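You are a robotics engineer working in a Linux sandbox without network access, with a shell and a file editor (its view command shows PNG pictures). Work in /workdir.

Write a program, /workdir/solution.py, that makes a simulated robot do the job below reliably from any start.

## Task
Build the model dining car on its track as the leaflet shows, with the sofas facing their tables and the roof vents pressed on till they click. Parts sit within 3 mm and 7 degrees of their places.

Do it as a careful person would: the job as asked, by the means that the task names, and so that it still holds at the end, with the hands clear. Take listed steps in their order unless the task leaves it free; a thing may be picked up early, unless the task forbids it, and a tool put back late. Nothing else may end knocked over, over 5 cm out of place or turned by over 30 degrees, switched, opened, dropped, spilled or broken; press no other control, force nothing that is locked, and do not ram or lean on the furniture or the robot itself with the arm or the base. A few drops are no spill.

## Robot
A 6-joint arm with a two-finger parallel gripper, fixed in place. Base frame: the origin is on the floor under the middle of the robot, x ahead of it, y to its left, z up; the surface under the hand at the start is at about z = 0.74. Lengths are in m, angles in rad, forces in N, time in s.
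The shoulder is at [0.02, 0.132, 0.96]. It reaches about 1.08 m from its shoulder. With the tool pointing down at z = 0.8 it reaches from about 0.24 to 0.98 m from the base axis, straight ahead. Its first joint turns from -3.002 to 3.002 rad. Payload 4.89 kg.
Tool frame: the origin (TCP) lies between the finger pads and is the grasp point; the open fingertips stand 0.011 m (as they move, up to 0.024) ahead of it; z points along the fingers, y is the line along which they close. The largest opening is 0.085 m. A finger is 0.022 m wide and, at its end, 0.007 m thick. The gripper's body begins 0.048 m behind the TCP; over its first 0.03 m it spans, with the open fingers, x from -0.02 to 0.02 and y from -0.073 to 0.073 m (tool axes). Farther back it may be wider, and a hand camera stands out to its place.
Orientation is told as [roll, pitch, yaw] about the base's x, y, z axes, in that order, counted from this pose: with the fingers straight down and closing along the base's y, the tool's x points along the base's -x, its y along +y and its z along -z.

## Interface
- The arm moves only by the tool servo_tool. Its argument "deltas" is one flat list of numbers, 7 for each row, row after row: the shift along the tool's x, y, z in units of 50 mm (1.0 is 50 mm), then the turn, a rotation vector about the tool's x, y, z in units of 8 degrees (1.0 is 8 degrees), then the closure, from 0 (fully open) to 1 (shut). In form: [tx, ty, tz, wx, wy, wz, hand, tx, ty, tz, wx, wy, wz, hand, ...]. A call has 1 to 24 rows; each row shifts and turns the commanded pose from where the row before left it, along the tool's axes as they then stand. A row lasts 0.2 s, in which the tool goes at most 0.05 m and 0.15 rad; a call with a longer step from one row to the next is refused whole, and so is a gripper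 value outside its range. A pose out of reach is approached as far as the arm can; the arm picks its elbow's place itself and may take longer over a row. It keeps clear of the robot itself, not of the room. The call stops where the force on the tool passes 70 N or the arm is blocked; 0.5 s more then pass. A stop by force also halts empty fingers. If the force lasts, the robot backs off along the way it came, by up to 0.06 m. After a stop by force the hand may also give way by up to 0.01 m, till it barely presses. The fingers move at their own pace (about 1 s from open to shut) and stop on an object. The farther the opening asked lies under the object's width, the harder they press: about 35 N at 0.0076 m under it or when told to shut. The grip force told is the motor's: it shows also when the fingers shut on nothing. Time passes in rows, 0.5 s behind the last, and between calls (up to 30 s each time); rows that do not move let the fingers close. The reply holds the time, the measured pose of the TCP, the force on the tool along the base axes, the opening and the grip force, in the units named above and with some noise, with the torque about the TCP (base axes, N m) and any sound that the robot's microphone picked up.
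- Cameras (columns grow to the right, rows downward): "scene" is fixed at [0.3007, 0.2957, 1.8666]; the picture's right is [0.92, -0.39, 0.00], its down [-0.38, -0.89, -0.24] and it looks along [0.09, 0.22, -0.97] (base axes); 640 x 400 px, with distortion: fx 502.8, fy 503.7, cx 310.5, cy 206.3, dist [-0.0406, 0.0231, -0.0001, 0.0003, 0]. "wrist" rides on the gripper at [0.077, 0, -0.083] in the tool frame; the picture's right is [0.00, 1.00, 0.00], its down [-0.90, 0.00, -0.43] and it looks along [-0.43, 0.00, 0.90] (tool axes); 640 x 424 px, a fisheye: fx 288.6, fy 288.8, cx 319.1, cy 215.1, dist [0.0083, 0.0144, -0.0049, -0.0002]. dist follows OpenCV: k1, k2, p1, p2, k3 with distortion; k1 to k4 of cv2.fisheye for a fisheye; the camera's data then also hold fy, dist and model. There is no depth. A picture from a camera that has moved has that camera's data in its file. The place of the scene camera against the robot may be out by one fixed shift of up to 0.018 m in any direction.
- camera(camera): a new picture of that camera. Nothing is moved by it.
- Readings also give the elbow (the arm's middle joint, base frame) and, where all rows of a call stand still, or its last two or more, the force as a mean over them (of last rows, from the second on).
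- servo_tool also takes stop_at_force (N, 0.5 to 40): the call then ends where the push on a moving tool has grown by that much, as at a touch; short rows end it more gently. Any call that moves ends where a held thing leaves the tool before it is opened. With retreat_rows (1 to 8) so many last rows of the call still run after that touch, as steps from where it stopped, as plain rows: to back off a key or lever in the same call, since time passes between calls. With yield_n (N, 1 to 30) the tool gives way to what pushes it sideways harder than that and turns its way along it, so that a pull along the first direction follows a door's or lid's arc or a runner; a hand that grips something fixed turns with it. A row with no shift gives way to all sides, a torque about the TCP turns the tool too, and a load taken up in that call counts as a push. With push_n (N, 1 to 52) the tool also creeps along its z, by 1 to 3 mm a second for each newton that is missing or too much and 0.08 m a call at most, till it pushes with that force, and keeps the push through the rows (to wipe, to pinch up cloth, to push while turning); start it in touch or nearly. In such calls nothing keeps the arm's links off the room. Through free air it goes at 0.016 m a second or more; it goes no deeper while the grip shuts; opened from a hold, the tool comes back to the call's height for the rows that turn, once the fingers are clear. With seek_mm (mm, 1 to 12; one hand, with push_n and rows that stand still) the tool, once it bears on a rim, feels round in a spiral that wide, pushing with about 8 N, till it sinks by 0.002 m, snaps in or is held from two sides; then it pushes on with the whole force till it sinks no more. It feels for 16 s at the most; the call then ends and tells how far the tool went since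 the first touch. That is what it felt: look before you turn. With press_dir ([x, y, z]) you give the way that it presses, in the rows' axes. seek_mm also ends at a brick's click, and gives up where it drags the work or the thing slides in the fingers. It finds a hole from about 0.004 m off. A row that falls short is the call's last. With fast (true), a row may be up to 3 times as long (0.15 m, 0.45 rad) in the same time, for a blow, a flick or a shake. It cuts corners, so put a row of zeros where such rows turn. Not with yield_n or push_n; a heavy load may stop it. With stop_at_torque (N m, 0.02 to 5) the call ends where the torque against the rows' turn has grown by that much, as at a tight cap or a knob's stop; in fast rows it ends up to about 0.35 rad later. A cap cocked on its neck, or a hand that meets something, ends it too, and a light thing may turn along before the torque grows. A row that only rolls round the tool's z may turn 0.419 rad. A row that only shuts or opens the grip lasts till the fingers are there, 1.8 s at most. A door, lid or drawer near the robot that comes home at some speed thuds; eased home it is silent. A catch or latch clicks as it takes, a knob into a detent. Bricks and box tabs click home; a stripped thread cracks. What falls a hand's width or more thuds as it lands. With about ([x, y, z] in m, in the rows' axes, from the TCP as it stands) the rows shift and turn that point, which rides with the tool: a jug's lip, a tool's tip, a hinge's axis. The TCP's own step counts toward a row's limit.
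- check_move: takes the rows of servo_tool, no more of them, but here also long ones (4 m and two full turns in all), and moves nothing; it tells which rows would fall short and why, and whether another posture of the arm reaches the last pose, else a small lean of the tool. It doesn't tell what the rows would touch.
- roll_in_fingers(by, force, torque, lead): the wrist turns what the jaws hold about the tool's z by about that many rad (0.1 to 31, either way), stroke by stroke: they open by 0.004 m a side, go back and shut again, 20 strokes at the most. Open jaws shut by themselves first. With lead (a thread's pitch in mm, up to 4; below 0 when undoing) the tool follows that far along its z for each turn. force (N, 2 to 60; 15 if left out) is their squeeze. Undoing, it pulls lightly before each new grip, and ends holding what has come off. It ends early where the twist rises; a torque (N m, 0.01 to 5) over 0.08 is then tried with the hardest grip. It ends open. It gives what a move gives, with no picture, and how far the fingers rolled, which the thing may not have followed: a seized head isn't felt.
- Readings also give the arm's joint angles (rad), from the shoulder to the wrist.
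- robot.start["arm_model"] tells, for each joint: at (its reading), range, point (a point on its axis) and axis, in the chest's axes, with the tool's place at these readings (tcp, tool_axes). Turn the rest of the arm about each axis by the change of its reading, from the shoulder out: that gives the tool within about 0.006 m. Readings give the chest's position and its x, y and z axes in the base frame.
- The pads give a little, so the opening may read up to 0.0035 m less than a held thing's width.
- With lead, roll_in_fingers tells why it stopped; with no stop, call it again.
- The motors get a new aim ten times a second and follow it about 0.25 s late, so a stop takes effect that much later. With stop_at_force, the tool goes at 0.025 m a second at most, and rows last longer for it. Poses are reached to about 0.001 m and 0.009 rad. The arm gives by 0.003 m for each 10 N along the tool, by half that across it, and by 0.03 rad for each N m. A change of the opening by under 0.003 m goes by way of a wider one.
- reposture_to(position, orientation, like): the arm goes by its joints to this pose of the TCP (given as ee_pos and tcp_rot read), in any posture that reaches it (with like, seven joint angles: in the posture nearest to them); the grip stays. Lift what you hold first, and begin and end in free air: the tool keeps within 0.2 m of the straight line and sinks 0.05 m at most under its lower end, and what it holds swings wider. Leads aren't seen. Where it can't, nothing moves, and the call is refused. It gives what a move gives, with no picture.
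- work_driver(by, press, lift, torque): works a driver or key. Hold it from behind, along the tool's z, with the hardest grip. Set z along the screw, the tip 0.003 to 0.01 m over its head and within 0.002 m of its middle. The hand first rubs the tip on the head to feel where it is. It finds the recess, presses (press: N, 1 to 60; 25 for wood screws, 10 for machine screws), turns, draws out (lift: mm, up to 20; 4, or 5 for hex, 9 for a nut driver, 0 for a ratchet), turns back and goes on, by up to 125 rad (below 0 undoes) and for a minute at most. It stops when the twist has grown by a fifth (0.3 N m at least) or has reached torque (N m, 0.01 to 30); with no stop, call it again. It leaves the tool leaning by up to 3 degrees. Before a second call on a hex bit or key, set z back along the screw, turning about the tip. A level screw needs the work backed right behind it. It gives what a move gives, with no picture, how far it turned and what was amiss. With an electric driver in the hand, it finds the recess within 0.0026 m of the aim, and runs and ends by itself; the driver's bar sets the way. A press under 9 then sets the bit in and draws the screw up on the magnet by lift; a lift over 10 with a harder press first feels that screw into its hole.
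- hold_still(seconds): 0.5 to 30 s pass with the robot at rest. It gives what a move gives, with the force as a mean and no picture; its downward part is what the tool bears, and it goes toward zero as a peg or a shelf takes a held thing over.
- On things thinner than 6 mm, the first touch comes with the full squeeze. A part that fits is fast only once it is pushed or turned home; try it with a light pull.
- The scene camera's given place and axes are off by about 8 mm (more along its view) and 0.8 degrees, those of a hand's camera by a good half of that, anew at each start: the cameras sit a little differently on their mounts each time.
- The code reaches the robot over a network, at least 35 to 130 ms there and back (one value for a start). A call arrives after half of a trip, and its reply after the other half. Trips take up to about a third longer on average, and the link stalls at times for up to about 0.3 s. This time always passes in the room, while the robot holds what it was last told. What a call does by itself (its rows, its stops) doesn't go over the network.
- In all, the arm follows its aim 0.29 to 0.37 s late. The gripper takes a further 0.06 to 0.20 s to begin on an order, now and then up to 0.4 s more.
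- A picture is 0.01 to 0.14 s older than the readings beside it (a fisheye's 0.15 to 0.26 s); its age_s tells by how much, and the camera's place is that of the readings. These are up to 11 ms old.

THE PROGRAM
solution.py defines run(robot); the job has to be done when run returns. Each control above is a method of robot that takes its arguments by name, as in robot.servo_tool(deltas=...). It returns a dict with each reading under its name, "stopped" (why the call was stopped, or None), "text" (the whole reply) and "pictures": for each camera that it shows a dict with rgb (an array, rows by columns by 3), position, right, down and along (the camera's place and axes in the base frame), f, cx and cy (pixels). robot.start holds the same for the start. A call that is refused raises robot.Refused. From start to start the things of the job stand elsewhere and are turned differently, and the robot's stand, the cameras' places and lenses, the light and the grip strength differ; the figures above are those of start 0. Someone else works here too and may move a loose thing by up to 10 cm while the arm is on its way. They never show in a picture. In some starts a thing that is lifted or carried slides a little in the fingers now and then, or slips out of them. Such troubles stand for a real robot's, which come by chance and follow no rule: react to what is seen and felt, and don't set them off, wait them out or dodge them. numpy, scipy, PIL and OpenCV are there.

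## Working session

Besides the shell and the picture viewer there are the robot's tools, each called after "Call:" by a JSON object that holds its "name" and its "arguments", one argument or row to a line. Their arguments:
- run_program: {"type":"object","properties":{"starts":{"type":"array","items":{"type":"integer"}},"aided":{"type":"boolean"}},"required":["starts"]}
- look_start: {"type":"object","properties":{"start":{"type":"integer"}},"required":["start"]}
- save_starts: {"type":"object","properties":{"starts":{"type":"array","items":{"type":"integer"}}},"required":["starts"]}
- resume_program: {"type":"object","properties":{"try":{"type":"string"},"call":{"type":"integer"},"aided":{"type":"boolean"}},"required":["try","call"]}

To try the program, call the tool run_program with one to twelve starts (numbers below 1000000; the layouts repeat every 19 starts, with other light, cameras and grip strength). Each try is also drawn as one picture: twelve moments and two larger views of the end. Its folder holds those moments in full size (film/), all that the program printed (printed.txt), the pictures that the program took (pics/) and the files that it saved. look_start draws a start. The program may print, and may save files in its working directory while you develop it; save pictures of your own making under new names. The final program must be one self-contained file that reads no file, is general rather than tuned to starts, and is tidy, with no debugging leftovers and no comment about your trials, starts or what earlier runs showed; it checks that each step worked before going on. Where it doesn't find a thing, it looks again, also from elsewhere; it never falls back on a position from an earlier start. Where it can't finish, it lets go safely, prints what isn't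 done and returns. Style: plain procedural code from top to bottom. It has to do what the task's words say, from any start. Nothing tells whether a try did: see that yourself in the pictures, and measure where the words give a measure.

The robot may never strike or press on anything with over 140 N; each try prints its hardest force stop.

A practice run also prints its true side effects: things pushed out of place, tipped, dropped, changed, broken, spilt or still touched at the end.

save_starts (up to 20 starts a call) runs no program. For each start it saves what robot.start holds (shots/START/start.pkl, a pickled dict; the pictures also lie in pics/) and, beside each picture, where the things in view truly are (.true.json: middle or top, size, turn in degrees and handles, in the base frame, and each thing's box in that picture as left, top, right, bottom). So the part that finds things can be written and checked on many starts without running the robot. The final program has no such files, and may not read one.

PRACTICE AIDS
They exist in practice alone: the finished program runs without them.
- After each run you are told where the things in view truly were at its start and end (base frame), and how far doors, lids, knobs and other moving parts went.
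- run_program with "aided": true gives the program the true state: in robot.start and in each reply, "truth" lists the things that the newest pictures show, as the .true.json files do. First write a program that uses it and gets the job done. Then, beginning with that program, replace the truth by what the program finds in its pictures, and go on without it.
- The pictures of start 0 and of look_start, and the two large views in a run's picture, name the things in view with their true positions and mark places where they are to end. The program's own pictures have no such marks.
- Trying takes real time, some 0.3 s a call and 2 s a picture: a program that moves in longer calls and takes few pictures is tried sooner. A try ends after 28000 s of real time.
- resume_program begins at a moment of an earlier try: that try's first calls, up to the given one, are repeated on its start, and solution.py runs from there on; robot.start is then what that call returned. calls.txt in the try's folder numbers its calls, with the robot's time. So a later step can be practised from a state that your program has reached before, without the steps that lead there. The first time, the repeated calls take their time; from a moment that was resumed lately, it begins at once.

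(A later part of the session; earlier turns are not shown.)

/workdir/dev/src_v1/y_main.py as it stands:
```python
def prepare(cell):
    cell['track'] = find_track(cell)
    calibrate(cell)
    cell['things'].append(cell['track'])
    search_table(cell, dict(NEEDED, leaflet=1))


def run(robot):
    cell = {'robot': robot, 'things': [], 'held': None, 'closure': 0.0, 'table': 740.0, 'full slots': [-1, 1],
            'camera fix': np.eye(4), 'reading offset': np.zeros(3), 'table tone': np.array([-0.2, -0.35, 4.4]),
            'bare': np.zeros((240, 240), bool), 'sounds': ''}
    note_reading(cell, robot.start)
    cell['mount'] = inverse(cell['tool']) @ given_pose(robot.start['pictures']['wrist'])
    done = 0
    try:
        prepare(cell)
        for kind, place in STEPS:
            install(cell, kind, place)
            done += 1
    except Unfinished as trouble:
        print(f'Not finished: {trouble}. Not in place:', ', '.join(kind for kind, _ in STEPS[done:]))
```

```bash
cd /workdir/dev; cat src/d_tumbled.py src/e_grasp.py
```

```text
# ---------------------------------------------------------------- finding a part that has fallen

def stray_patches(cell, picture, kind, point):
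    """The patches of the kind's main colour that no known thing explains, the nearest to the point first.

    Each comes as its points on the level plane through the point.
    """
    model, labels = SHAPES[kind], picture['labels'].copy()
    for thing in cell['things']:
        if colour_share(cell, picture, thing)[0]:
            alike = None if thing['kind'] == 'leaflet' else model['main']
            labels[silhouette(cell, picture, thing, alike, margin=3)] = HIDDEN
    span = 1.2 * (camera_pose(cell, picture)[2, 3] - point[2]) + model['radius']
    step = span / 350
    mask = np.isin(plan_view(cell, dict(picture, labels=labels), point - span, point + span, point[2], step),
                   model['main']).astype(np.uint8)
    speck, join = (np.ones((2 * int(size / step) + 3,) * 2) for size in (model['radius'] / 100, model['radius'] / 2.5))
    mask = cv2.morphologyEx(mask, cv2.MORPH_OPEN, speck)
    count, patches = cv2.connectedComponents(cv2.morphologyEx(mask, cv2.MORPH_CLOSE, join[:21, :21]))
    patches = [point[:2] - span + np.argwhere(patches == i)[:, ::-1] * step for i in range(1, count)]
    sides = np.sort(np.ptp(model['corners'], axis=0))
    patches = [patch for patch in patches if len(patch) * step ** 2 > 0.25 * sides[0] * sides[2]
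               and np.ptp(patch, axis=0).max() < 3.5 * sides[2]]
    return sorted(patches, key=lambda patch: np.linalg.norm(patch.mean(0) - point[:2]))


def grazing_planes(eye, patch, z):
    """Planes through the eye that touch the patch from all sides, as normals and offsets."""
    angles = np.arange(16) * np.pi / 8
    directions = np.c_[np.cos(angles), np.sin(angles)]
    normals = np.c_[directions * (eye[2] - z), ((patch - eye[:2]) @ directions.T).max(0)]
    normals /= np.linalg.norm(normals, axis=1, keepdims=True)
    return np.c_[normals, normals @ eye]


def poses_between(planes, kind, count=20):
    """Some quite different poses in which the part's main body about touches all the planes."""
    model, normals = SHAPES[kind], planes[:, :3]
    corners = np.vstack([part['corners'] for part in model['solids'] if part['colour'] in model['main']])
    corners = corners[ConvexHull(corners).vertices]

    def misfit(turns):
        room = planes[:, 3] - (normals @ turns.as_matrix() @ corners.T).max(2)
        shifts = room @ np.linalg.pinv(normals).T
        return abs(shifts @ normals.T - room).mean(1), shifts

    turns, poses = Rotation.random(3000, random_state=0), []
    errors = misfit(turns)[0]
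    nudges = np.random.default_rng(0).normal(size=(120, 3)) * (np.arange(120) > 0)[:, None]
    for _ in range(count):
        turn = turns[errors.argmin()]
        errors[(turns * turn.inv()).magnitude() < 0.6] = np.inf
        for size in (0.12, 0.06, 0.03, 0.015, 0.007):
            nearby = Rotation.from_rotvec(size * nudges) * turn
            near_errors, shifts = misfit(nearby)
            turn, shift = nearby[near_errors.argmin()], shifts[near_errors.argmin()]
        poses.append(rigid(shift, turn.as_rotvec()))
    return poses


def best_fit(cell, pictures, kind, poses):
    """The part in the pose, near one of these, that the pictures bear out best; None if they bear out none."""
    options, turn = [], 3 / SHAPES[kind]['radius']
    for pose in poses:
        thing = dict(kind=kind, pose=pose, placed=False)
        for reaches in ((6, 4), (3, 2, 1.5)):
            thing['pose'], quality = fit_edges(cell, pictures, thing, (3, 3, 3, 0.1, 0.1, turn), reaches)
        overlap = np.mean([colour_overlap(cell, picture, thing) for picture in pictures])
        sunk = cell['table'] - apply(thing['pose'], SHAPES[kind]['corners'])[:, 2].min()
        if quality > 0.45 and overlap > 0.4 and sunk < 3:
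            options.append(dict(thing, score=quality + overlap))
    return max(options, key=lambda thing: thing['score'], default=None)


def nearest_of(cell, kind, pose, within=20):
    near = [thing for thing in things_of(cell, kind) if apart(thing['pose'], pose) < within]
    return min(near, key=lambda thing: apart(thing['pose'], pose), default=None)


def locate(cell, kind, last_pose):
    """Look from three sides for a part that may lie any way up near this pose, and add it to the things."""
    point = np.append(last_pose[:2, 3], cell['table'] + 20)
    picture = overview(cell, point)
    patches = stray_patches(cell, picture, kind, point)[:3] if picture else []
    for spot in [*(np.append(patch.mean(0), point[2]) for patch in patches), point]:
        pictures = [look_from(cell, views_of(spot, 125 + 0.7 * SHAPES[kind]['radius'],
                                             neutral_yaw(spot) + turn + np.array([0, 0.4, -0.4]), (0.15, 0.5, -0.5)))
                    for turn in (-2.1, 0, 2.1)]
        pictures = list(filter(None, pictures))
        planes = [grazing_planes(camera_pose(cell, picture)[:3, 3], patch, spot[2])
                  for picture in pictures for patch in stray_patches(cell, picture, kind, spot)[:1]]
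        poses = poses_between(np.vstack(planes), kind) if len(planes) > 1 else []
        if thing := best_fit(cell, pictures, kind, [last_pose, *poses]):
            pose = thing['pose']
            if pose[2, 2] > 0.997 and abs(pose[2, 3] - cell['table']) < 2.5:
                thing['pose'] = at(*pose[:2, 3], cell['table'], heading(pose[:3, 0]))
            elif kind == 'vent':
                thing['pose'] = pose @ at(yaw=heading(pose[2]))
            cell['things'].append(thing)
            for picture in pictures:
                update_things(cell, picture)
            return nearest_of(cell, kind, pose)
    return None


# ---------------------------------------------------------------- choosing a grip

# The ways to pinch a part: along which of its axes, the width there and the middle of that width.
PINCHES = dict(bogie=[(1, 46, 0), (0, 66, 0)], floor=[(1, 58, 0), (0, 6, ROD_X), (0, 6, -ROD_X)],
               counter=[(1, 36, 0), (0, 22, 0), (2, 38.5, 19.2)], table=[(1, 36, 0), (0, 24, 0), (2, 21.3, 10.6)],
               sofa=[(1, 36, 0), (0, 18, 0), (2, 29, 14.4)], end=[(1, 58, 0), (0, 29, -2), (2, 50, 25)],
               wall=[(1, 4, 0)], roof=[(1, 58, 0)], vent=[(1, 17, 0)])
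# To be fitted into the car, a part is pinched across from above: the heights over its foot
# that the fingertips may then have, and how far off its middle they may be.
TIP_HEIGHTS = dict(bogie=(9, 14), floor=(2,), counter=(6, 14), table=(7, 14), sofa=(3, 8), end=(30, 38),
                   wall=(31,), roof=(2,), vent=(2.5,))
SHIFTS = dict(floor=(0, 20, -20, 40, -40), roof=(0, 20, -20, 40, -40), wall=(0, 28, -28, 56, -56), vent=(0,))


def twins_of(kind, pose):
    """The poses in which the part looks just the same."""
    turns = dict(sofa=1, end=1, vent=12).get(kind, 2)
    return [pose @ at(yaw=2 * np.pi * k / turns) for k in range(turns)]


def fitting_grips(cell, thing, seat):
    """The grips in which the part can go straight into its seat.

    A grip holds the part's pose, the tool's pose on the part, the width pinched, and its cost.
    With a skew, the fingers come in turned by that much, and turn the part as they shut.
    """
    kind, track, width = thing['kind'], cell['track']['pose'], PINCHES[thing['kind']][0][1]
    outward = apply(inverse(track), seat[:3, 3])[0] * track[:3, 0]
    grips = []
    for pose, side, (i, height), (j, shift) in product(
            twins_of(kind, thing['pose']), (0, np.pi), enumerate(TIP_HEIGHTS[kind]),
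            enumerate(SHIFTS.get(kind, (0, 5, -5)))):
        tool = tool_pose((shift, 0, height + finger_reach(width)), side)
        if pose[2, 2] > 0.88 and reachable(cell, seat @ tool):
            camera_inside = (seat @ tool)[:3, 0] @ outward < -20
            grips.append(dict(pose=pose, tool=tool, width=width, skew=0, rest=np.eye(4), fitting=True,
                              cost=2 * i + 3 * j + 3 * camera_inside))
    return grips


def resting_pose(kind, pose, axis):
    """How to lay down a part that is pinched along this axis: upright if it can be, else on a side."""
    up = pose[2, :3] * (np.arange(3) != axis)
    side = abs(up[:2]).argmax() if axis == 2 else 1 - axis
    turn = np.zeros(3)
    if axis == 2 or up[2] < -0.35:
        turn = np.cross(np.copysign(np.eye(3)[side], up[side]), (0, 0, np.pi / 2))
    corners = apply(rigid(turn=turn), SHAPES[kind]['corners'])
    return rigid(-np.append((corners.min(0) + corners.max(0))[:2] / 2, corners[:, 2].min()), turn)


def shifting_grips(thing):
    """The grips, with slanted fingers too, in which the part can be laid down elsewhere and set upright."""
    kind, grips = thing['kind'], []
    cloud = SHAPES[kind]['cloud']
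    skews = (0, 0.22, -0.22, 0.44, -0.44) if SHAPES[kind]['radius'] < 50 else (0,)
    upright_vent = kind == 'vent' and abs(thing['pose'][2, 2]) > 0.99
    for pose, (axis, width, middle) in product(twins_of(kind, thing['pose'])[:6 if upright_vent else 1], PINCHES[kind]):
        if abs(pose[2, axis]) > 0.45:
            continue
        rest, across = resting_pose(kind, pose, axis), np.eye(3)[axis]
        up = pose[2, :3] * (1 - across) / np.linalg.norm(pose[2, :3] * (1 - across))
        level = np.eye(4)
        level[:3, :3] = np.c_[np.cross(across, up), across, up]
        points = apply(inverse(level), cloud)
        level = level @ at(points[:, 0].mean(), middle, points[:, 2].min())
        for side, tilt in product((0, np.pi), np.arange(-1.05, 0.6, 0.2625)):
            slant = tool_pose((0, 0, 0), side, tilt)
            if not -1.1 < yaw_and_tilt(rest @ level @ slant)[1] < 0.6:
                continue
            for height, shift in product((2, 6, 12, 20, 30, 55), (0, 4, -4, 9, -9, 20, -20, 40, -40)):
                tips = level @ at(x=shift, z=height + 11 * abs(np.sin(tilt))) @ slant
                x, y, z = apply(inverse(tips), cloud).T
                pressed = (abs(x) < 11) & (z < 0) & (z > -36) & (abs(abs(y) - width / 2) < 1.5)
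                tool = tips @ at(z=-finger_reach(width))
                depth = min(-z[pressed & (y * s > 0)].min(initial=0) for s in BOTH)
                if depth > 3 and lowest_of(hand_solids(width)[:2], rest @ tool) > 1.5:
                    lever = np.linalg.norm(apply(pose, cloud[pressed].mean(0))[:2] - apply(pose, cloud.mean(0))[:2])
                    cost = 4 * abs(tilt) + max(14 - depth, 0) / 1.5 + np.sqrt(lever) + 40 / pressed.sum() + 8 * (axis == 2)
                    grips += [dict(pose=pose, tool=tool, width=width, skew=skew, rest=rest, fitting=False,
                                   cost=cost + 20 * abs(skew)) for skew in skews]
    return grips


def taking_pose(grip, pose):
    """Where the tool goes to take the part that lies in this pose."""
    tool = pose @ grip['tool']
    tips = apply(tool, (0, 0, 15))
    return at(*tips, grip['skew']) @ at(*-tips) @ tool


def lowest_of(solids, pose):
    return apply(pose, np.vstack([part['corners'] for part in solids]))[:, 2].min()


def room_for(cell, tool, gap, points):
    """How far the hand stays from the points as it comes in to this pose; 0 if it can't come there."""
    hand, back = hand_solids(gap), tool @ at(z=-45)
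    if lowest_of(hand, tool) < cell['table'] + 1.5 or not all(
            reachable(cell, pose) for pose in (tool, back, at(z=60) @ tool)):
        return 0.0
    return min(distance_to(hand, pose, points) for pose in (tool, tool @ at(z=-22), back, at(z=25) @ back))


def best_grip(cell, grips):
    """The best of the grips that is in reach and has room, with the opening to come in with."""
    points, best = obstacle_points(cell), None
    for grip in grips:
        grip['cost'] += abs(last_joint(taking_pose(grip, grip['pose'])))
    for grip, spare in product(sorted(grips, key=lambda grip: grip['cost']), (11, 7)):
        if best and grip['cost'] > best['cost']:
            break
        opening = min(grip['width'] + spare + 30 * abs(grip['skew']), 85)
        room = room_for(cell, taking_pose(grip, grip['pose']), opening, points)
        cost = grip['cost'] + 2 * max(5 - room, 0)
        if room > 1.5 and (not best or cost < best['cost']):
            best = dict(grip, cost=cost, opening=opening)
    return best


# ---------------------------------------------------------------- taking a part and laying it down

def look_at(cell, thing):
    """Look closely at a loose thing; returns it as it now stands, or None if it isn't about there."""
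    pose, kind = thing['pose'], thing['kind']
    picture = look_from(cell, views_of(pose[:3, 3], 100 + 0.7 * SHAPES[kind]['radius'],
                                       heading(pose[:3, 3]) + np.array([0, 0.7, -0.7, 1.4, -1.4])))
    if picture is None:
        return None
    if stands_loose(cell, thing):
        thing.update(identify(cell, picture, kind, *pose[:2, 3]) or {})
    else:
        thing['pose'] = refit(cell, picture, thing)[0]
    update_things(cell, picture)
    return nearest_of(cell, kind, pose)


def find_part(cell, kind, seat):
    """A loose part of this kind, measured from near by; one that has just been lost comes first."""
    last_pose, cell['lost'] = cell['lost'], None
    if last_pose is not None and (thing := locate(cell, kind, last_pose)):
        return thing
    search_table(cell, {kind: 1} if kind in NEEDED else {})
    if thing := nearest_of(cell, kind, seat, np.inf):
        if found := look_at(cell, thing):
            return found
        raise Mishap('it is not where it was')
    for x, y in STATIONS:
        if thing := locate(cell, kind, cell['track']['pose'] @ at(x, y)):
            return thing
    raise Unfinished(f'no {kind} was found')


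def pick_up(cell, thing, grip):
    """Go over the part, measure it once more, and take it with this grip."""
    thing['pose'] = grip['pose']
    cloud = apply(inverse(grip['tool']), SHAPES[thing['kind']]['cloud'])
    back = at(z=cloud[np.hypot(cloud[:, 0], cloud[:, 1]) < 45, 2].min() - 8 - finger_reach(grip['width']))
    set_opening(cell, grip['opening'])
    travel(cell, taking_pose(grip, thing['pose']) @ back)
    picture = photograph(cell)
    loose = stands_loose(cell, thing)
    pose, quality = fit_edges(cell, [picture], thing, LEVEL, (6, 3, 1.5)) if loose else refit(cell, picture, thing)
    if quality > 0.35 and colour_share(cell, picture, thing)[1] > 0.3:
        thing['pose'], tool = pose, taking_pose(grip, pose)
        move_to(cell, tool @ back)
        if move_to(cell, tool, step=4, stop_at_force=5):
            settle(cell, tool, 0.9)
            set_opening(cell, 0)
            if (0.9 if grip['fitting'] else 0.3) * grip['width'] - 1 < cell['gap'] < grip['width'] + 3 + 25 * abs(grip['skew']):
                # Shutting squares the part between the pads; what is left of the miss stays.
                miss = inverse(cell['tool']) @ tool
                thing['in hand'] = rigid(miss[:3, 3] * (1, 0, 1), turn_of(miss) * (0, 1, 0)) @ inverse(grip['tool'])
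                thing.update(grip=grip, gap=cell['gap'])
                cell['held'] = thing
                return
            set_opening(cell, grip['opening'])
        move_to(cell, cell['aim'] @ back, step=10)
    lose(cell, thing)
    raise Mishap('it could not be taken')


def let_go(cell):
    """Open the fingers a little and draw them back clear of the part."""
    held, cell['held'] = cell['held'], None
    set_opening(cell, held['grip']['width'] + 9)
    move_to(cell, cell['aim'] @ at(z=-55), step=10)


def free_place(cell):
    """A pose in which the held part can be laid on the table near by, well in reach and with room all round."""
    held, points = cell['held'], obstacle_points(cell)
    rest, edges, tree = held['grip']['rest'], cell['table edges'], cKDTree(points[:, :2])
    cloud = SHAPES[held['kind']]['cloud']
    spots = apply(cell['track']['pose'], np.mgrid[-500:500:20, -200:300:20, :1].reshape(3, -1).T)
    options = []
    for yaw in heading(cell['track']['pose'][:3, 0]) + np.arange(12) * np.pi / 6:
        outlines = spots[:, None, :2] + apply(at(yaw=yaw) @ rest, cloud[::len(cloud) // 40 + 1])[:, :2]
        on_table = (outlines @ edges[:, :2].T + edges[:, 2] < 0).all((1, 2))
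        room = tree.query(outlines, distance_upper_bound=60)[0].min(1).clip(0, 60)
        costs = np.linalg.norm(spots - held['pose'][:3, 3], axis=1) - 8 * room + 3 * (np.hypot(*spots[:, :2].T) - 800).clip(0)
        for i in np.flatnonzero(on_table & (room > 8)):
            pose = at(*spots[i], yaw) @ rest
            options.append((costs[i] + 20 * np.linalg.norm(turn_of(inverse(pose) @ held['pose'])), pose))
    for _, pose in sorted(options, key=lambda option: option[0]):
        if room_for(cell, pose @ inverse(held['in hand']), held['grip']['width'] + 9, points) > 8:
            return pose
    raise Mishap('there is no room to lay it down')


def set_down(cell):
    """Lay the held part on a free place of the table; a wall goes back to where it stood in the rack."""
    held = cell['held']
    place = held['grip']['pose'] if held['kind'] == 'wall' else free_place(cell)
    travel(cell, at(z=20) @ place @ inverse(held['in hand']))
    move_up(cell, -24, step=1.5, stop_at_force=3)
    let_go(cell)
    lose(cell, held)
```

```bash
cd /workdir/dev; cat src/f_build.py src/y_main.py src/z_debug.py
```

```text
# ---------------------------------------------------------------- setting a part in its place

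# The leaflet's steps: each part with its place on the track (x, y, height over the table, yaw).
STEPS = [
    ('bogie', (PIN_X, 0, 21, 0)), ('bogie', (-PIN_X, 0, 21, 0)),
    ('floor', (0, 0, 43, 0)),
    ('counter', (0, 0, 53, 0)), ('table', (72, 0, 53, 0)), ('table', (-72, 0, 53, 0)),
    ('sofa', (46, 0, 53, 0)), ('sofa', (98, 0, 53, np.pi)),
    ('sofa', (-46, 0, 53, np.pi)), ('sofa', (-98, 0, 53, 0)),
    ('end', (ROD_X, 0, 53, np.pi)), ('end', (-ROD_X, 0, 53, 0)),
    ('wall', (0, SLOT_Y, 53, 0)), ('wall', (0, -SLOT_Y, 53, 0)),
    ('roof', (0, 0, 103, 0)),
    ('vent', (ROD_X, 0, 118, 0)), ('vent', (-ROD_X, 0, 118, 0))]

# The height over its seat at which a part first meets its guides, and how far out these are.
GUIDES = dict(bogie=(8, 15), floor=(8.5, 112), counter=(5.2, 15), table=(5.2, 15), sofa=(5.2, 15),
              end=(73.2, 15), wall=(50, 131), roof=(23.2, 137), vent=(8.2, 0))


def between(right, left, z):
    return at(*(right[:2] + left[:2]) / 2, z, heading(right - left))


def seat_of(cell, kind, place):
    """Where the part goes, reckoned from the parts that carry it as they were last seen."""
    x, y, z, yaw = place
    if kind == 'bogie':
        return cell['track']['pose'] @ at(*place)
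    if kind == 'floor':
        return between(*(bogie['pose'][:3, 3] for bogie in things_of(cell, 'bogie', True)), cell['table'] + z)
    if kind == 'wall':
        right, left = (end['pose'] for end in things_of(cell, 'end', True))
        return between(apply(right, (SLOT_X, -y, 0)), apply(left, (SLOT_X, y, 0)), cell['table'] + z)
    return things_of(cell, 'floor', True)[0]['pose'] @ at(x, y, z - 43, yaw)


def in_seat(thing, seat):
    span = GUIDES[thing['kind']][1]
    return thing['pose'][2, 2] > 0.996 and any(
        max(offset(pose, seat, span)) < 2.3 for pose in twins_of(thing['kind'], thing['pose']))


def measure_car(cell, picture):
    """Measure anew the parts of the car that carry others: they shift a little within their play."""
    for kind in ('bogie', 'floor', 'end'):
        for thing in things_of(cell, kind, True):
            if apart(thing['pose'], picture['tool']) < SHAPES[kind]['radius'] + 95:
                pose, quality = refit(cell, picture, thing)
                if quality > 0.6:
                    thing['pose'] = pose


def measure_ends(cell):
    """Look down on each end of the car, to see where the slots for the walls are."""
    for end in things_of(cell, 'end', True):
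        if picture := look_from(cell, [end['pose'] @ tool_pose((0, 0, 115), yaw) for yaw in (np.pi, 0)]):
            measure_car(cell, picture)


def measure_in_hand(cell, picture):
    """See how the held part sits in the fingers; it may have slid down on the way."""
    held, tool = cell['held'], picture['tool']
    fits = []
    for slide in (0,) if held['kind'] == 'wall' else (0, 2, 4, 6, 9, 12):
        held['pose'] = tool @ at(z=slide) @ held['in hand']
        spread = (0.3, 0.2, 1, 0.001, 0.01, 0.002) if slide else (0.3, 0.2, 0.05, 0.001, 0.002, 0.002)
        held['pose'], quality = fit_edges(cell, [picture], held, spread, (3, 2, 1.5), tool)
        fits.append((quality + 4 * colour_overlap(cell, picture, held) + 0.2 * (slide == 0), quality, held['pose']))
    _, quality, held['pose'] = max(fits, key=lambda fit: fit[0])
    if quality < 0.3:
        raise Mishap('it sits askew in the fingers')
    held['in hand'] = inverse(tool) @ held['pose']


def level_wall(cell, seat, top):
    """Bear the held wall on both ends, just inside their slots: that levels it and tells how low it hangs."""
    held = cell['held']
    inward = (things_of(cell, 'floor', True)[0]['pose'][:2, 3] - seat[:2, 3]) / 4
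    move_to(cell, at(*inward, top + 10) @ seat @ inverse(held['in hand']), step=5)
    if move_up(cell, -18, step=1, stop_at_force=2.5):
        raise Mishap('it did not come to bear on the ends')
    held['in hand'] = inverse(cell['tool']) @ at(z=seat[2, 3] + top - held['pose'][2, 3]) @ held['pose']
    move_up(cell, 4)


def lower(cell, seat, entry):
    """Let the held part down by feel; returns how high over its seat it came to bear."""
    held, stops = cell['held'], 0
    follow(cell, [cell['aim']], rest=4)
    free, free_moment = cell['force'], cell['moment']
    height = held['pose'][2, 3] - seat[2, 3]
    while height > -4:
        entering = height > entry - 4.5
        drop, step = (height + 5, 0.8) if height < 13 else (4, 1) if entering else (min(height - 9, 20), 3)
        stops += not move_up(cell, -drop, step, rest=5, stop_at_force=3)
        height, push = held['pose'][2, 3] - seat[2, 3], cell['force'] - free
        # A wall that catches at one end would only pivot in the fingers, under very little force.
        twist = abs((cell['moment'] - free_moment) @ seat[:3, 1])
        caught = held['kind'] == 'wall' and entering and 0.13 * push[2] + twist > 0.12
        if caught or stops > 2 or stops and (height < 0.8 or height > entry - 1.5):
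            break
        if np.linalg.norm(push[:2]) > 1:
            move_to(cell, at(*0.2 * push[:2]) @ cell['aim'])
    return height


def clicked(cell):
    return 'snap' in cell['sounds'] or 'click' in cell['sounds']


def press_home(cell):
    """Press the held vent down on its rod till it clicks."""
    for force in (6, 12, 18):
        if not clicked(cell):
            follow(cell, [cell['aim']], rest=9, push_n=force)
            cell['aim'] = cell['tool']
    return clicked(cell)


def insert(cell, kind, place):
    """Carry the held part to its place and set it in, trying a little aside where it catches."""
    held, (entry, span) = cell['held'], GUIDES[kind]
    travel(cell, at(z=entry + 12) @ seat_of(cell, kind, place) @ inverse(held['in hand']))
    for x, y in ((0, 0), (0, 0), (0.8, 0), (-0.8, 0), (0, 0.7), (0, -0.7), (1.5, 0), (-1.5, 0)):
        picture = photograph(cell)
        measure_in_hand(cell, picture)
        measure_car(cell, picture)
        seat = seat_of(cell, kind, place) @ at(x, y)
        if kind == 'wall':
            level_wall(cell, seat, entry)
        hover = at(z=entry + (2 if kind == 'wall' else 4)) @ seat @ inverse(held['in hand'])
        move_to(cell, hover, step=5)
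        settle(cell, hover, 0.75 + span / 300, span)
        cell['sounds'] = ''
        height = lower(cell, seat, entry)
        if press_home(cell) if kind == 'vent' and height < entry - 2 else height < 3.3:
            return
        move_up(cell, entry + 13 - (held['pose'][2, 3] - seat[2, 3]), step=5)
    raise Mishap('it would not go in')


def sits_well(cell, thing, place):
    """Check in a picture that the part that has just been let go sits in its place."""
    picture = photograph(cell)
    measure_car(cell, picture)
    thing['pose'] = seat = seat_of(cell, thing['kind'], place)
    thing['pose'], quality = refit(cell, picture, thing)
    return quality > 0.5 and colour_share(cell, picture, thing)[1] > 0.25 and in_seat(thing, seat)


def try_part(cell, kind, place):
    """One try at a step; returns the part once it is seen in its seat, or None if it was only laid down better."""
    if cell['held']:
        set_down(cell)
    if kind == 'wall':
        measure_ends(cell)
    seat = seat_of(cell, kind, place)
    thing = find_part(cell, kind, seat)
    if in_seat(thing, seat):
        return thing
    grip = best_grip(cell, fitting_grips(cell, thing, seat)) or best_grip(cell, shifting_grips(thing))
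    if not grip:
        lose(cell, thing)
        raise Mishap('there is no way to grip it')
    pick_up(cell, thing, grip)
    if not grip['fitting']:
        set_down(cell)
        return None
    insert(cell, kind, place)
    let_go(cell)
    if kind == 'vent' or sits_well(cell, thing, place):
        return thing
    lose(cell, thing)
    raise Mishap('it does not seem to sit right')


def install(cell, kind, place):
    for _ in range(10):
        try:
            if thing := try_part(cell, kind, place):
                thing.update(pose=seat_of(cell, kind, place), placed=True)
                return
        except (Mishap, cell['robot'].Refused) as trouble:
            print(f'The {kind}: {trouble}.')
    raise Unfinished(f'the {kind} could not be put in its place')


# ---------------------------------------------------------------- the job

def prepare(cell):
    """Find the track, calibrate the camera on it, and find the parts."""
    cell['track'] = find_track(cell)
    calibrate(cell)
    cell['things'] = [cell['track']]
    search_table(cell, NEEDED)
    cell['table edges'] = ConvexHull(obstacle_points(cell)[1:, :2]).equations
    for rack in things_of(cell, 'rack'):
        rack = look_at(cell, rack) or rack
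        cell['things'] += [dict(rack, kind='wall', pose=rack['pose'] @ at(0, RACK_Y * side, RACK_Z)) for side in BOTH]
        rack.update(kind='empty_rack', placed=True)


def clear_away(cell):
    """Lay down what the hand still holds, and lift the hand clear."""
    for _ in range(2):
        try:
            if cell['held']:
                set_down(cell)
            move_up(cell, max(cell['table'] + 260 - cell['tool'][2, 3], 0), step=25)
            return
        except (Mishap, cell['robot'].Refused) as trouble:
            print(f'While clearing away: {trouble}.')


def run(robot):
    cell = {'robot': robot, 'things': [], 'held': None, 'lost': None, 'closure': 0.0, 'sounds': '', 'table': 740.0,
            'table tone': np.array([-0.2, -0.35, 4.4]), 'camera fix': np.eye(4), 'reading offset': np.zeros(3)}
    note_reading(cell, robot.start)
    cell['mount'] = inverse(cell['tool']) @ given_pose(robot.start['pictures']['wrist'])
    done = 0
    try:
        prepare(cell)
        for kind, place in STEPS:
            install(cell, kind, place)
            done += 1
        print('The dining car is built.')
    except (Unfinished, Mishap, robot.Refused) as trouble:
        print(f'Not finished: {trouble}. Not in place:', ', '.join(kind for kind, _ in STEPS[done:]))
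    clear_away(cell)



# ================= dev hooks (not in the final program)
import pickle as _pk, time as _tm, traceback as _tb
np.set_printoptions(precision=2, suppress=True, linewidth=220)
_D = dict(n=0, calls=0, t0=_tm.time(), truth=None, cell=None, clock=0, step=-1)
_NAME = dict(floor='carriage floor', sofa='model sofa', table='model table', counter='model counter', end='carriage end', wall='window wall', roof='carriage roof', vent='roof vent')
def _xya(p): return np.array([p[0, 3], p[1, 3], p[2, 3], np.degrees(heading(p[:3, 0]))])
def _v6(p): return np.r_[p[:3, 3], turn_of(p) * 1000]
_F = open('log.txt', 'w')
def LOG(*a): print('[%d %.0fs]' % (_D['calls'], _D['clock']), *a, flush=True, file=_F)
def _state(cell): return {k: v for k, v in cell.items() if k != 'robot'}
def REPORT(cell):
    LOG('fix', _v6(cell['camera fix']), cell['reading offset'], cell['mount'][:3, 3], 'table %.2f' % cell['table'], 'real %.0f' % (_tm.time() - _D['t0']))
    for t in sorted(cell['things'], key=lambda t: t['kind']): print('   ', t['kind'], _xya(t['pose']), '%.2f' % t.get('score', 0), t['placed'], file=_F)
class _Robot:
    def __init__(s, r): s.r = r; s.start = r.start; s.Refused = r.Refused
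    def __getattr__(s, n):
        f = getattr(s.r, n)
        def g(**k):
            try: q = f(**k)
            except s.Refused as e:
                LOG('REFUSED', e); _D['calls'] += 1; raise
            _D['calls'] += 1; _D['clock'] = q.get('clock', _D['clock'])
            if q.get('truth'): _D['truth'] = q['truth']
            if n != 'camera':
                if q.get('stopped') and (_D.get('seat') is None or 'as was asked' not in q['stopped']): LOG('STOPPED', q['stopped'], q['wrist_force'])
                if q.get('heard'): LOG('SOUND', q.get('heard'))
            return q
        return g
_note = note_reading
def note_reading(cell, reply): _D['cell'] = cell; _note(cell, reply)
_prep = prepare_picture
def prepare_picture(cell, shot):
    _D['n'] += 1; s = dict(shot); s['rgb'] = cv2.imencode('.png', shot['rgb'])[1]
    _pk.dump(dict(shot=s, cell=_state(cell), truth=_D['truth'], calls=_D['calls']), open('p%03d.pkl' % _D['n'], 'wb'))
    return _prep(cell, shot)
_upd = update_things
def update_things(cell, picture):
    b = {id(t): t for t in cell['things']}; t0 = _tm.time(); _upd(cell, picture); a = {id(t): t for t in cell['things']}
    f = lambda t: '%s(%.0f,%.0f,%.0f|%.2f)' % (t['kind'], *_xya(t['pose'])[[0, 1, 3]], t.get('score', 0))
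    LOG('p%03d' % _D['n'], _xya(cell['tool']).round(), '%.1fs' % (_tm.time() - t0), *['+' + f(t) for i, t in a.items() if i not in b], *['-' + f(t) for i, t in b.items() if i not in a])
_run = run
RESUME = None
DROPS = None
def run(robot):
    robot = _Robot(robot)
    _D['rng'] = np.random.default_rng(int(abs(robot.start['pictures']['wrist']['f']) * 1000) if 'wrist' in (robot.start.get('pictures') or {}) else 1)
    _D['drops'] = list(DROPS(_D['rng'])) if DROPS else []
    if _D['drops']: LOG('test drops at steps', _D['drops'])
    try:
        if RESUME is None: return _run(robot)
        import base64, zlib
        d = _pk.loads(zlib.decompress(base64.b64decode(RESUME))); cell = d['cell']; cell['robot'] = robot; _D.update(cell=cell, calls=d['calls'], n=d['n'])
        try:
            for kind, place in STEPS[_done(cell):]: install(cell, kind, place)
            print('The dining car is built.')
        except Unfinished as e: print('Not finished', e)
        clear_away(cell)
    except Exception: LOG('CRASH', _tb.format_exc()); raise
    finally: REPORT(_D['cell'])
def _done(c): return sum(t['placed'] and t['kind'] in GUIDES for t in c['things'])
def _wrap(name, before=None, after=None):
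    f = globals()[name]
    def g(cell, *a, **k):
        b = before(cell, *a) if before else None
        r = f(cell, *a, **k)
        if after: after(cell, r, b, *a)
        return r
    globals()[name] = g
def _near(t):
    return min([x for x in _D['truth'] or [] if x['name'] == _NAME.get(t['kind'], t['kind'])], key=lambda x: np.linalg.norm(np.array(x['centre']) * 1000 - t['pose'][:3, 3]), default=None)
def _truth(t):
    x = _near(t)
    if not x: return ''
    k = SHAPES[t['kind']]['corners']; mid = apply(t['pose'], (k.min(0) + k.max(0)) / 2)
    return 'TRUE d %s yaw %s tilt %s' % ((np.array(x['centre']) * 1000 - mid).round(1), x['yaw'], x['tilt'])
def _tilt(p): return 'tilt %.0f' % np.degrees(np.arccos(np.clip(p[2, 2], -1, 1)))
def _bi(c, k, p):
    i = _D['step'] = _done(c); LOG('===== step', i, k, p, 'real %.0f' % (_tm.time() - _D['t0']))
    _pk.dump(dict(cell=_state(c), calls=_D['calls'], n=_D['n']), open('s%02d.pkl' % i, 'wb'))
_wrap('install', _bi)
_try = try_part
def try_part(cell, kind, place):
    _D['seat'] = None; _D['tries'] = _D.get('tries', 0) + 1
    _pk.dump(dict(cell=_state(cell), calls=_D['calls'], n=_D['n']), open('t%02d.pkl' % _D['tries'], 'wb'))
    try: return _try(cell, kind, place)
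    except Mishap as e: LOG('MISHAP', kind, e, '(next t%02d)' % (_D['tries'] + 1), 'tool', _xya(cell['tool']), 'line', [f.name for f in _tb.extract_tb(e.__traceback__)][2:]); raise
_wrap('prepare', None, lambda c, r, b: REPORT(c))
_wrap('find_part', None, lambda c, t, b, *a: LOG('found', t['kind'], _xya(t['pose']), _tilt(t['pose']), _truth(t)))
_wrap('locate', lambda c, *a: (_tm.time(), _D['n']), lambda c, t, b, k, p: LOG('LOCATE p%03d-%03d %.0fs' % (b[1] + 1, _D['n'], _tm.time() - b[0]), _xya(p), '->', (_xya(t['pose']), _tilt(t['pose']), t['score'], _truth(t)) if t else None))
_wrap('best_grip', lambda c, *a: _tm.time(), lambda c, r, b, g: LOG('grip of %d' % len(g), '%.1fs' % (_tm.time() - b), None if r is None else ('fit' if r['fitting'] else 'SHIFT', np.degrees(yaw_and_tilt(r['pose'] @ r['tool'])).round().tolist(), r['skew'], r['width'], r['opening'], r['tool'][:3, 3], 'cost %.1f' % r['cost'], 'stretch %.0f' % stretch(r['pose'] @ r['tool']))))
_wrap('set_down', lambda c: c['held'], lambda c, r, t: LOG('set down', _xya(t['pose']), _tilt(t['pose']), 'track', apply(inverse(c['track']['pose']), t['pose'][:3, 3])))
_wrap('pick_up', None, lambda c, r, b, t, g: LOG('pick p%03d' % _D['n'], 'gap %.1f' % c['gap'], 'F', c['force'], _v6(t['in hand'] @ g['tool']), _truth(t)))
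def _am(c, r, b, p):
    t = c['held']; d = _v6(t['in hand'] @ inverse(b))
    x = _near(t); k = SHAPES[t['kind']]['corners']; mid = apply(t['pose'], (k.min(0) + k.max(0)) / 2)
    LOG('in hand p%03d' % _D['n'], d, 'gap %.1f' % c['gap'], 'SLID' if abs(d[2]) > 1 else '', 'TRUE d %s tilt %s' % (p['tool'][:3, :3].T @ (np.array(x['centre']) * 1000 - mid), x['tilt']) if x else '')
_wrap('measure_in_hand', lambda c, p: c['held']['in hand'], _am)
_wrap('measure_car', lambda c, p: [(t, t['pose']) for t in c['things']], lambda c, r, b, p: LOG('car p%03d' % _D['n'], *['%s %s' % (t['kind'], _v6(inverse(q) @ t['pose'])[[0, 1, 5]]) for t, q in b if t['pose'] is not q]))
def _bw(c, seat, top): _D['seat'] = seat; return c['held']['in hand']
def _aw(c, r, b, *a): _D['seat'] = None; LOG('level wall', _v6(c['held']['in hand'] @ inverse(b)))
_wrap('level_wall', _bw, _aw)
def _bl(c, seat, e): _D['seat'] = _D['last seat'] = seat; LOG('hover', _v6(inverse(seat) @ c['held']['pose']), _truth(c['held']))
def _al(c, r, b, *a): _D['seat'] = None; LOG('lower ->', '%.2f' % r)
_wrap('lower', _bl, _al)
_wrap('press_home', lambda c: _D.update(seat=_D['last seat']), lambda c, r, b: _al(c, r, b))
def _af(c, r, b, *a):
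    s = _D.get('seat')
    if s is not None and c['held']: LOG('    ', _v6(inverse(s) @ c['held']['pose']), 'F', s[:3, :3].T @ c['force'], 'M', s[:3, :3].T @ c['moment'], '' if r else 'stop')
_wrap('follow', None, _af)
def _as(c, r, b, t, place):
    LOG('CHECK p%03d' % _D['n'], t['kind'], r, 'vs seat', _v6(inverse(seat_of(c, t['kind'], place)) @ t['pose'])[[0, 1, 5]], _truth(t))
_wrap('sits_well', None, _as)
_insert = insert
def insert(cell, kind, place):
    if _D['step'] in _D['drops']:
        _D['drops'].remove(_D['step']); share = _D['rng'].uniform(0.15, 1.1)
        goal = at(z=GUIDES[kind][0] + 12) @ seat_of(cell, kind, place) @ inverse(cell['held']['in hand'])
        real = follow
        def partial(cell, poses, **k):
            globals()['follow'] = real
            real(cell, poses[:max(int(len(poses) * share), 3)], rest=0)
            LOG('TEST DROP', kind, _xya(cell['held']['pose']), 'track', apply(inverse(cell['track']['pose']), cell['held']['pose'][:3, 3]))
            set_opening(cell, cell['gap'] + 12); set_opening(cell, 0); raise Mishap('test drop failed')
        globals()['follow'] = partial
        travel(cell, goal)
    return _insert(cell, kind, place)
```

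```bash
cd /workdir/dev; cat off.py; cat t8.py; cat t_grip.py; cat brief.sh; ls /workdir/runs | tail -40; nproc
```

```text
# offline helpers: loads the program's source into this namespace
import sys,time,glob,pickle,json; sys.path.insert(0,'/workdir/dev')
for _f in sorted(glob.glob('/workdir/dev/src/[a-y]*.py')): exec(compile(open(_f).read(),_f,'exec'))
import cam
np.set_printoptions(precision=2,suppress=True,linewidth=200)
FIX0=rigid((.12,.29,-6.45),(-2.4e-3,-6.37e-3,3.44e-3))
def toolof(r):
    t=at(*np.array(r['ee_pos'])*1000); t[:3,:3]=Rotation.from_euler('xyz',r['tcp_rot']).as_matrix()@np.diag([-1,1,-1]); return t
MOUNT=rigid((77,0,-83),np.array([-348.6,-348.8,1543.8])/1000)
def newcell(r,fix=np.eye(4),gap=85): return {'mount':MOUNT,'held':None,'tool':toolof(r),'gap':gap,'camera fix':fix,'table':740.,'things':[],'table tone':np.array([-.2,-.35,4.4])}
COL=np.array([(0,0,0),(0,110,0),(70,70,70),(150,150,150),(255,255,255),(230,190,130),(120,60,20),(0,60,255),(200,0,255),(255,230,0),(255,0,0)],np.uint8)
def draw(cell,pic,things,z=1,im=None,col=(0,255,255)):
    if im is None: im=cv2.resize((255*(pic['image']/255.)**.65).astype(np.uint8),None,fx=z,fy=z,interpolation=cv2.INTER_CUBIC)
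    for t in things:
        p,_,_=visible_edges(SHAPES[t['kind']]['solids'],apply(inverse(t['pose']),camera_pose(cell,pic)[:3,3]))
        for u in (project(cell,pic,apply(t['pose'],p))+.5)*z-.5: cv2.circle(im,(int(u[0]*16),int(u[1]*16)),8+2*z,col,-1,cv2.LINE_AA,4)
    return im
def grid(n,a,k=3):
    a=a+[a[0]*0]*(-len(a)%k); cam.save(n,np.vstack([np.hstack(a[i:i+k]) for i in range(0,len(a),k)]))
def xya(p): return np.array([p[0,3],p[1,3],p[2,3],np.degrees(heading(p[:3,0]))])
KIND={'bogie':'bogie','carriage floor':'floor','model sofa':'sofa','model table':'table','model counter':'counter','carriage end':'end','window wall':'wall','carriage roof':'roof','roof vent':'vent'}
def loadp(run,n):
    d=pickle.load(open(glob.glob(f'/workdir/runs/{run}/p{n:03d}.pkl')[0],'rb')); d['shot']['rgb']=cv2.imdecode(d['shot']['rgb'],1); cell=d['cell']; cell['truth']=d['truth']; cell['calls']=d['calls']; cell.setdefault('mount',MOUNT)
    return cell,prepare_picture(cell,d['shot']),d['shot']
def v6(p): return np.r_[p[:3,3],turn_of(p)*1000]
def errdraw(cell,pic,thing,pose=None,z=3,box=None,size=600):
    pose=thing['pose'] if pose is None else pose
    e=find_edges(cell,pic,thing,pose,1.5); r,_=edge_errors(cell,e,pose,pose); uv=project(cell,pic,apply(pose,e['points']))
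    ctr=(uv.min(0)+uv.max(0))/2 if box is None else np.array(box)
    if z is None: z=size/(np.ptp(uv,axis=0).max()+24)
    M=np.array([[z,0,size/2-z*ctr[0]],[0,z,size/2-z*ctr[1]]])
    im=cv2.warpAffine((255*(pic['image']/255.)**.6).astype(np.uint8),M,(size,size),flags=cv2.INTER_CUBIC)
    for u,x,w in zip(uv,r,e['weights']):
        p=M@[*u,1]; cv2.circle(im,(int(p[0]*16),int(p[1]*16)),20,(0,0,255) if w<0.1 else (0,255,255) if abs(x)<0.4 else (255,0,0),-1,cv2.LINE_AA,4)
    return im
exec(open('/workdir/dev/off.py').read())
def crop(run,n,centre,half,size=400):
    cell,pic,_=loadp(run,n); u=project(cell,pic,np.array([centre],float))[0]; d=np.linalg.norm(camera_pose(cell,pic)[:3,3]-centre); z=size/2/(half*288/d)
    M=np.array([[z,0,size/2-z*u[0]],[0,z,size/2-z*u[1]]])
    return cv2.warpAffine((255*(pic['image']/255.)**.7).astype(np.uint8),M,(size,size),flags=cv2.INTER_CUBIC)
if __name__=='__main__':
    ims=[crop('020_start2',n,(369,586,755),50) for n in (39,40,41,43)]+[crop('020_start2',n,(231,458,750),40) for n in (46,47,48,53)]
    ims+=[crop('020_start18',n,(278,832,762),170) for n in (95,96,97,98)]
    grid('/tmp/a.png',ims,4)
exec(open('/workdir/dev/off.py').read())
class Mock:
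    class Refused(Exception): pass
    def __init__(s,cell): s.c=cell; s.tool=cell['tool'].copy(); s.rows=0; s.path=[]
    def servo_tool(s,deltas,**k):
        for r in np.reshape(deltas,(-1,7)):
            assert np.linalg.norm(r[:3])<=1.0001 and np.linalg.norm(r[3:6])*np.radians(8)<=0.15,(r)
            s.tool=s.tool@rigid(r[:3]*50,r[3:6]*np.radians(8)); s.rows+=1; s.path.append(s.tool)
        e=Rotation.from_matrix(s.tool[:3,:3]@np.diag([-1,1,-1])).as_euler('xyz')
        return dict(ee_pos=(s.tool[:3,3]-s.c['reading offset'])/1000,tcp_rot=e,finger_gap=max(85*(1-r[6]),s.c['held']['gap'] if s.c['held'] else 0)/1000,moment=[0,0,0],wrist_force=[0,0,0],stopped=None)
for run in ['016_start5','016_start7','016_start8','016_start12','016_start15']:
    cell=pickle.load(open(f'/workdir/runs/{run}/s00.pkl','rb'))['cell']
    cell['aim']=cell['tool']; cell['robot']=Mock(cell); cell['lost']=None
    cell['table edges']=ConvexHull(obstacle_points(cell)[1:,:2]).equations
    print(run)
    for t in cell['things']:
        if t['kind'] in GUIDES:
            place=[p for k,p in STEPS if k==t['kind']][0]
            seat=cell['track']['pose']@at(*place); cell['held']=None
            t0=time.time(); g=best_grip(cell,fitting_grips(cell,t,seat)); t1=time.time()
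            s='%-8s %s r=%.0f fit %.1fs %s'%(t['kind'],xya(t['pose']).round(),np.hypot(*t['pose'][:2,3]),t1-t0,None if g is None else '%.1f'%g['cost'])
            if g is None:
                gs=shifting_grips(t); t2=time.time(); g=best_grip(cell,gs); t3=time.time()
                s+=' shift %d %.1f %.1fs %s'%(len(gs),t2-t1,t3-t2,None if g is None else (np.degrees(yaw_and_tilt(taking_pose(g,g['pose']))).round(),g['skew'],g['width'],g['tool'][:3,3],round(g['cost'],1)))
                if g:
                    t['in hand']=inverse(g['tool']); t['grip']=g; t['gap']=g['width']; cell['held']=t; old=t['pose']; t['pose']=g['pose']
                    try: p=free_place(cell); s+=' place %s r=%.0f %.1fs'%(xya(p).round(),np.hypot(*p[:2,3]),time.time()-t3)
                    except Mishap as e: s+=str(e)
                    t['pose']=old
            print('  ',s)
#!/bin/bash
# brief.sh RUN FROMSTEP [n]: the log without the fine print
sed -n "/step $2 /,\$p" /workdir/runs/$1/log.txt | grep -v "^\[[0-9 s]*\]     \|^    \|\] car p\|\] p[0-9]* .*s$\|force on the tool changed" | sed 's/np.float64//; s/array//g; s/; the commanded.*//' | cut -c1-190 | head -${3:-40}
015_start3
015_start4
016_start10
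016_start11
016_start12
016_start13
016_start15
016_start2
016_start3
016_start5
016_start6
016_start7
016_start8
016_start9
017_start0
018_start15
019_start10
019_start11
019_start12
019_start15
019_start18
019_start2
019_start3
019_start4
019_start6
019_start7
019_start8
019_start9
020_start11
020_start12
020_start15
020_start18
020_start2
020_start3
020_start4
020_start5
020_start6
020_start7
020_start8
020_start9
2
```

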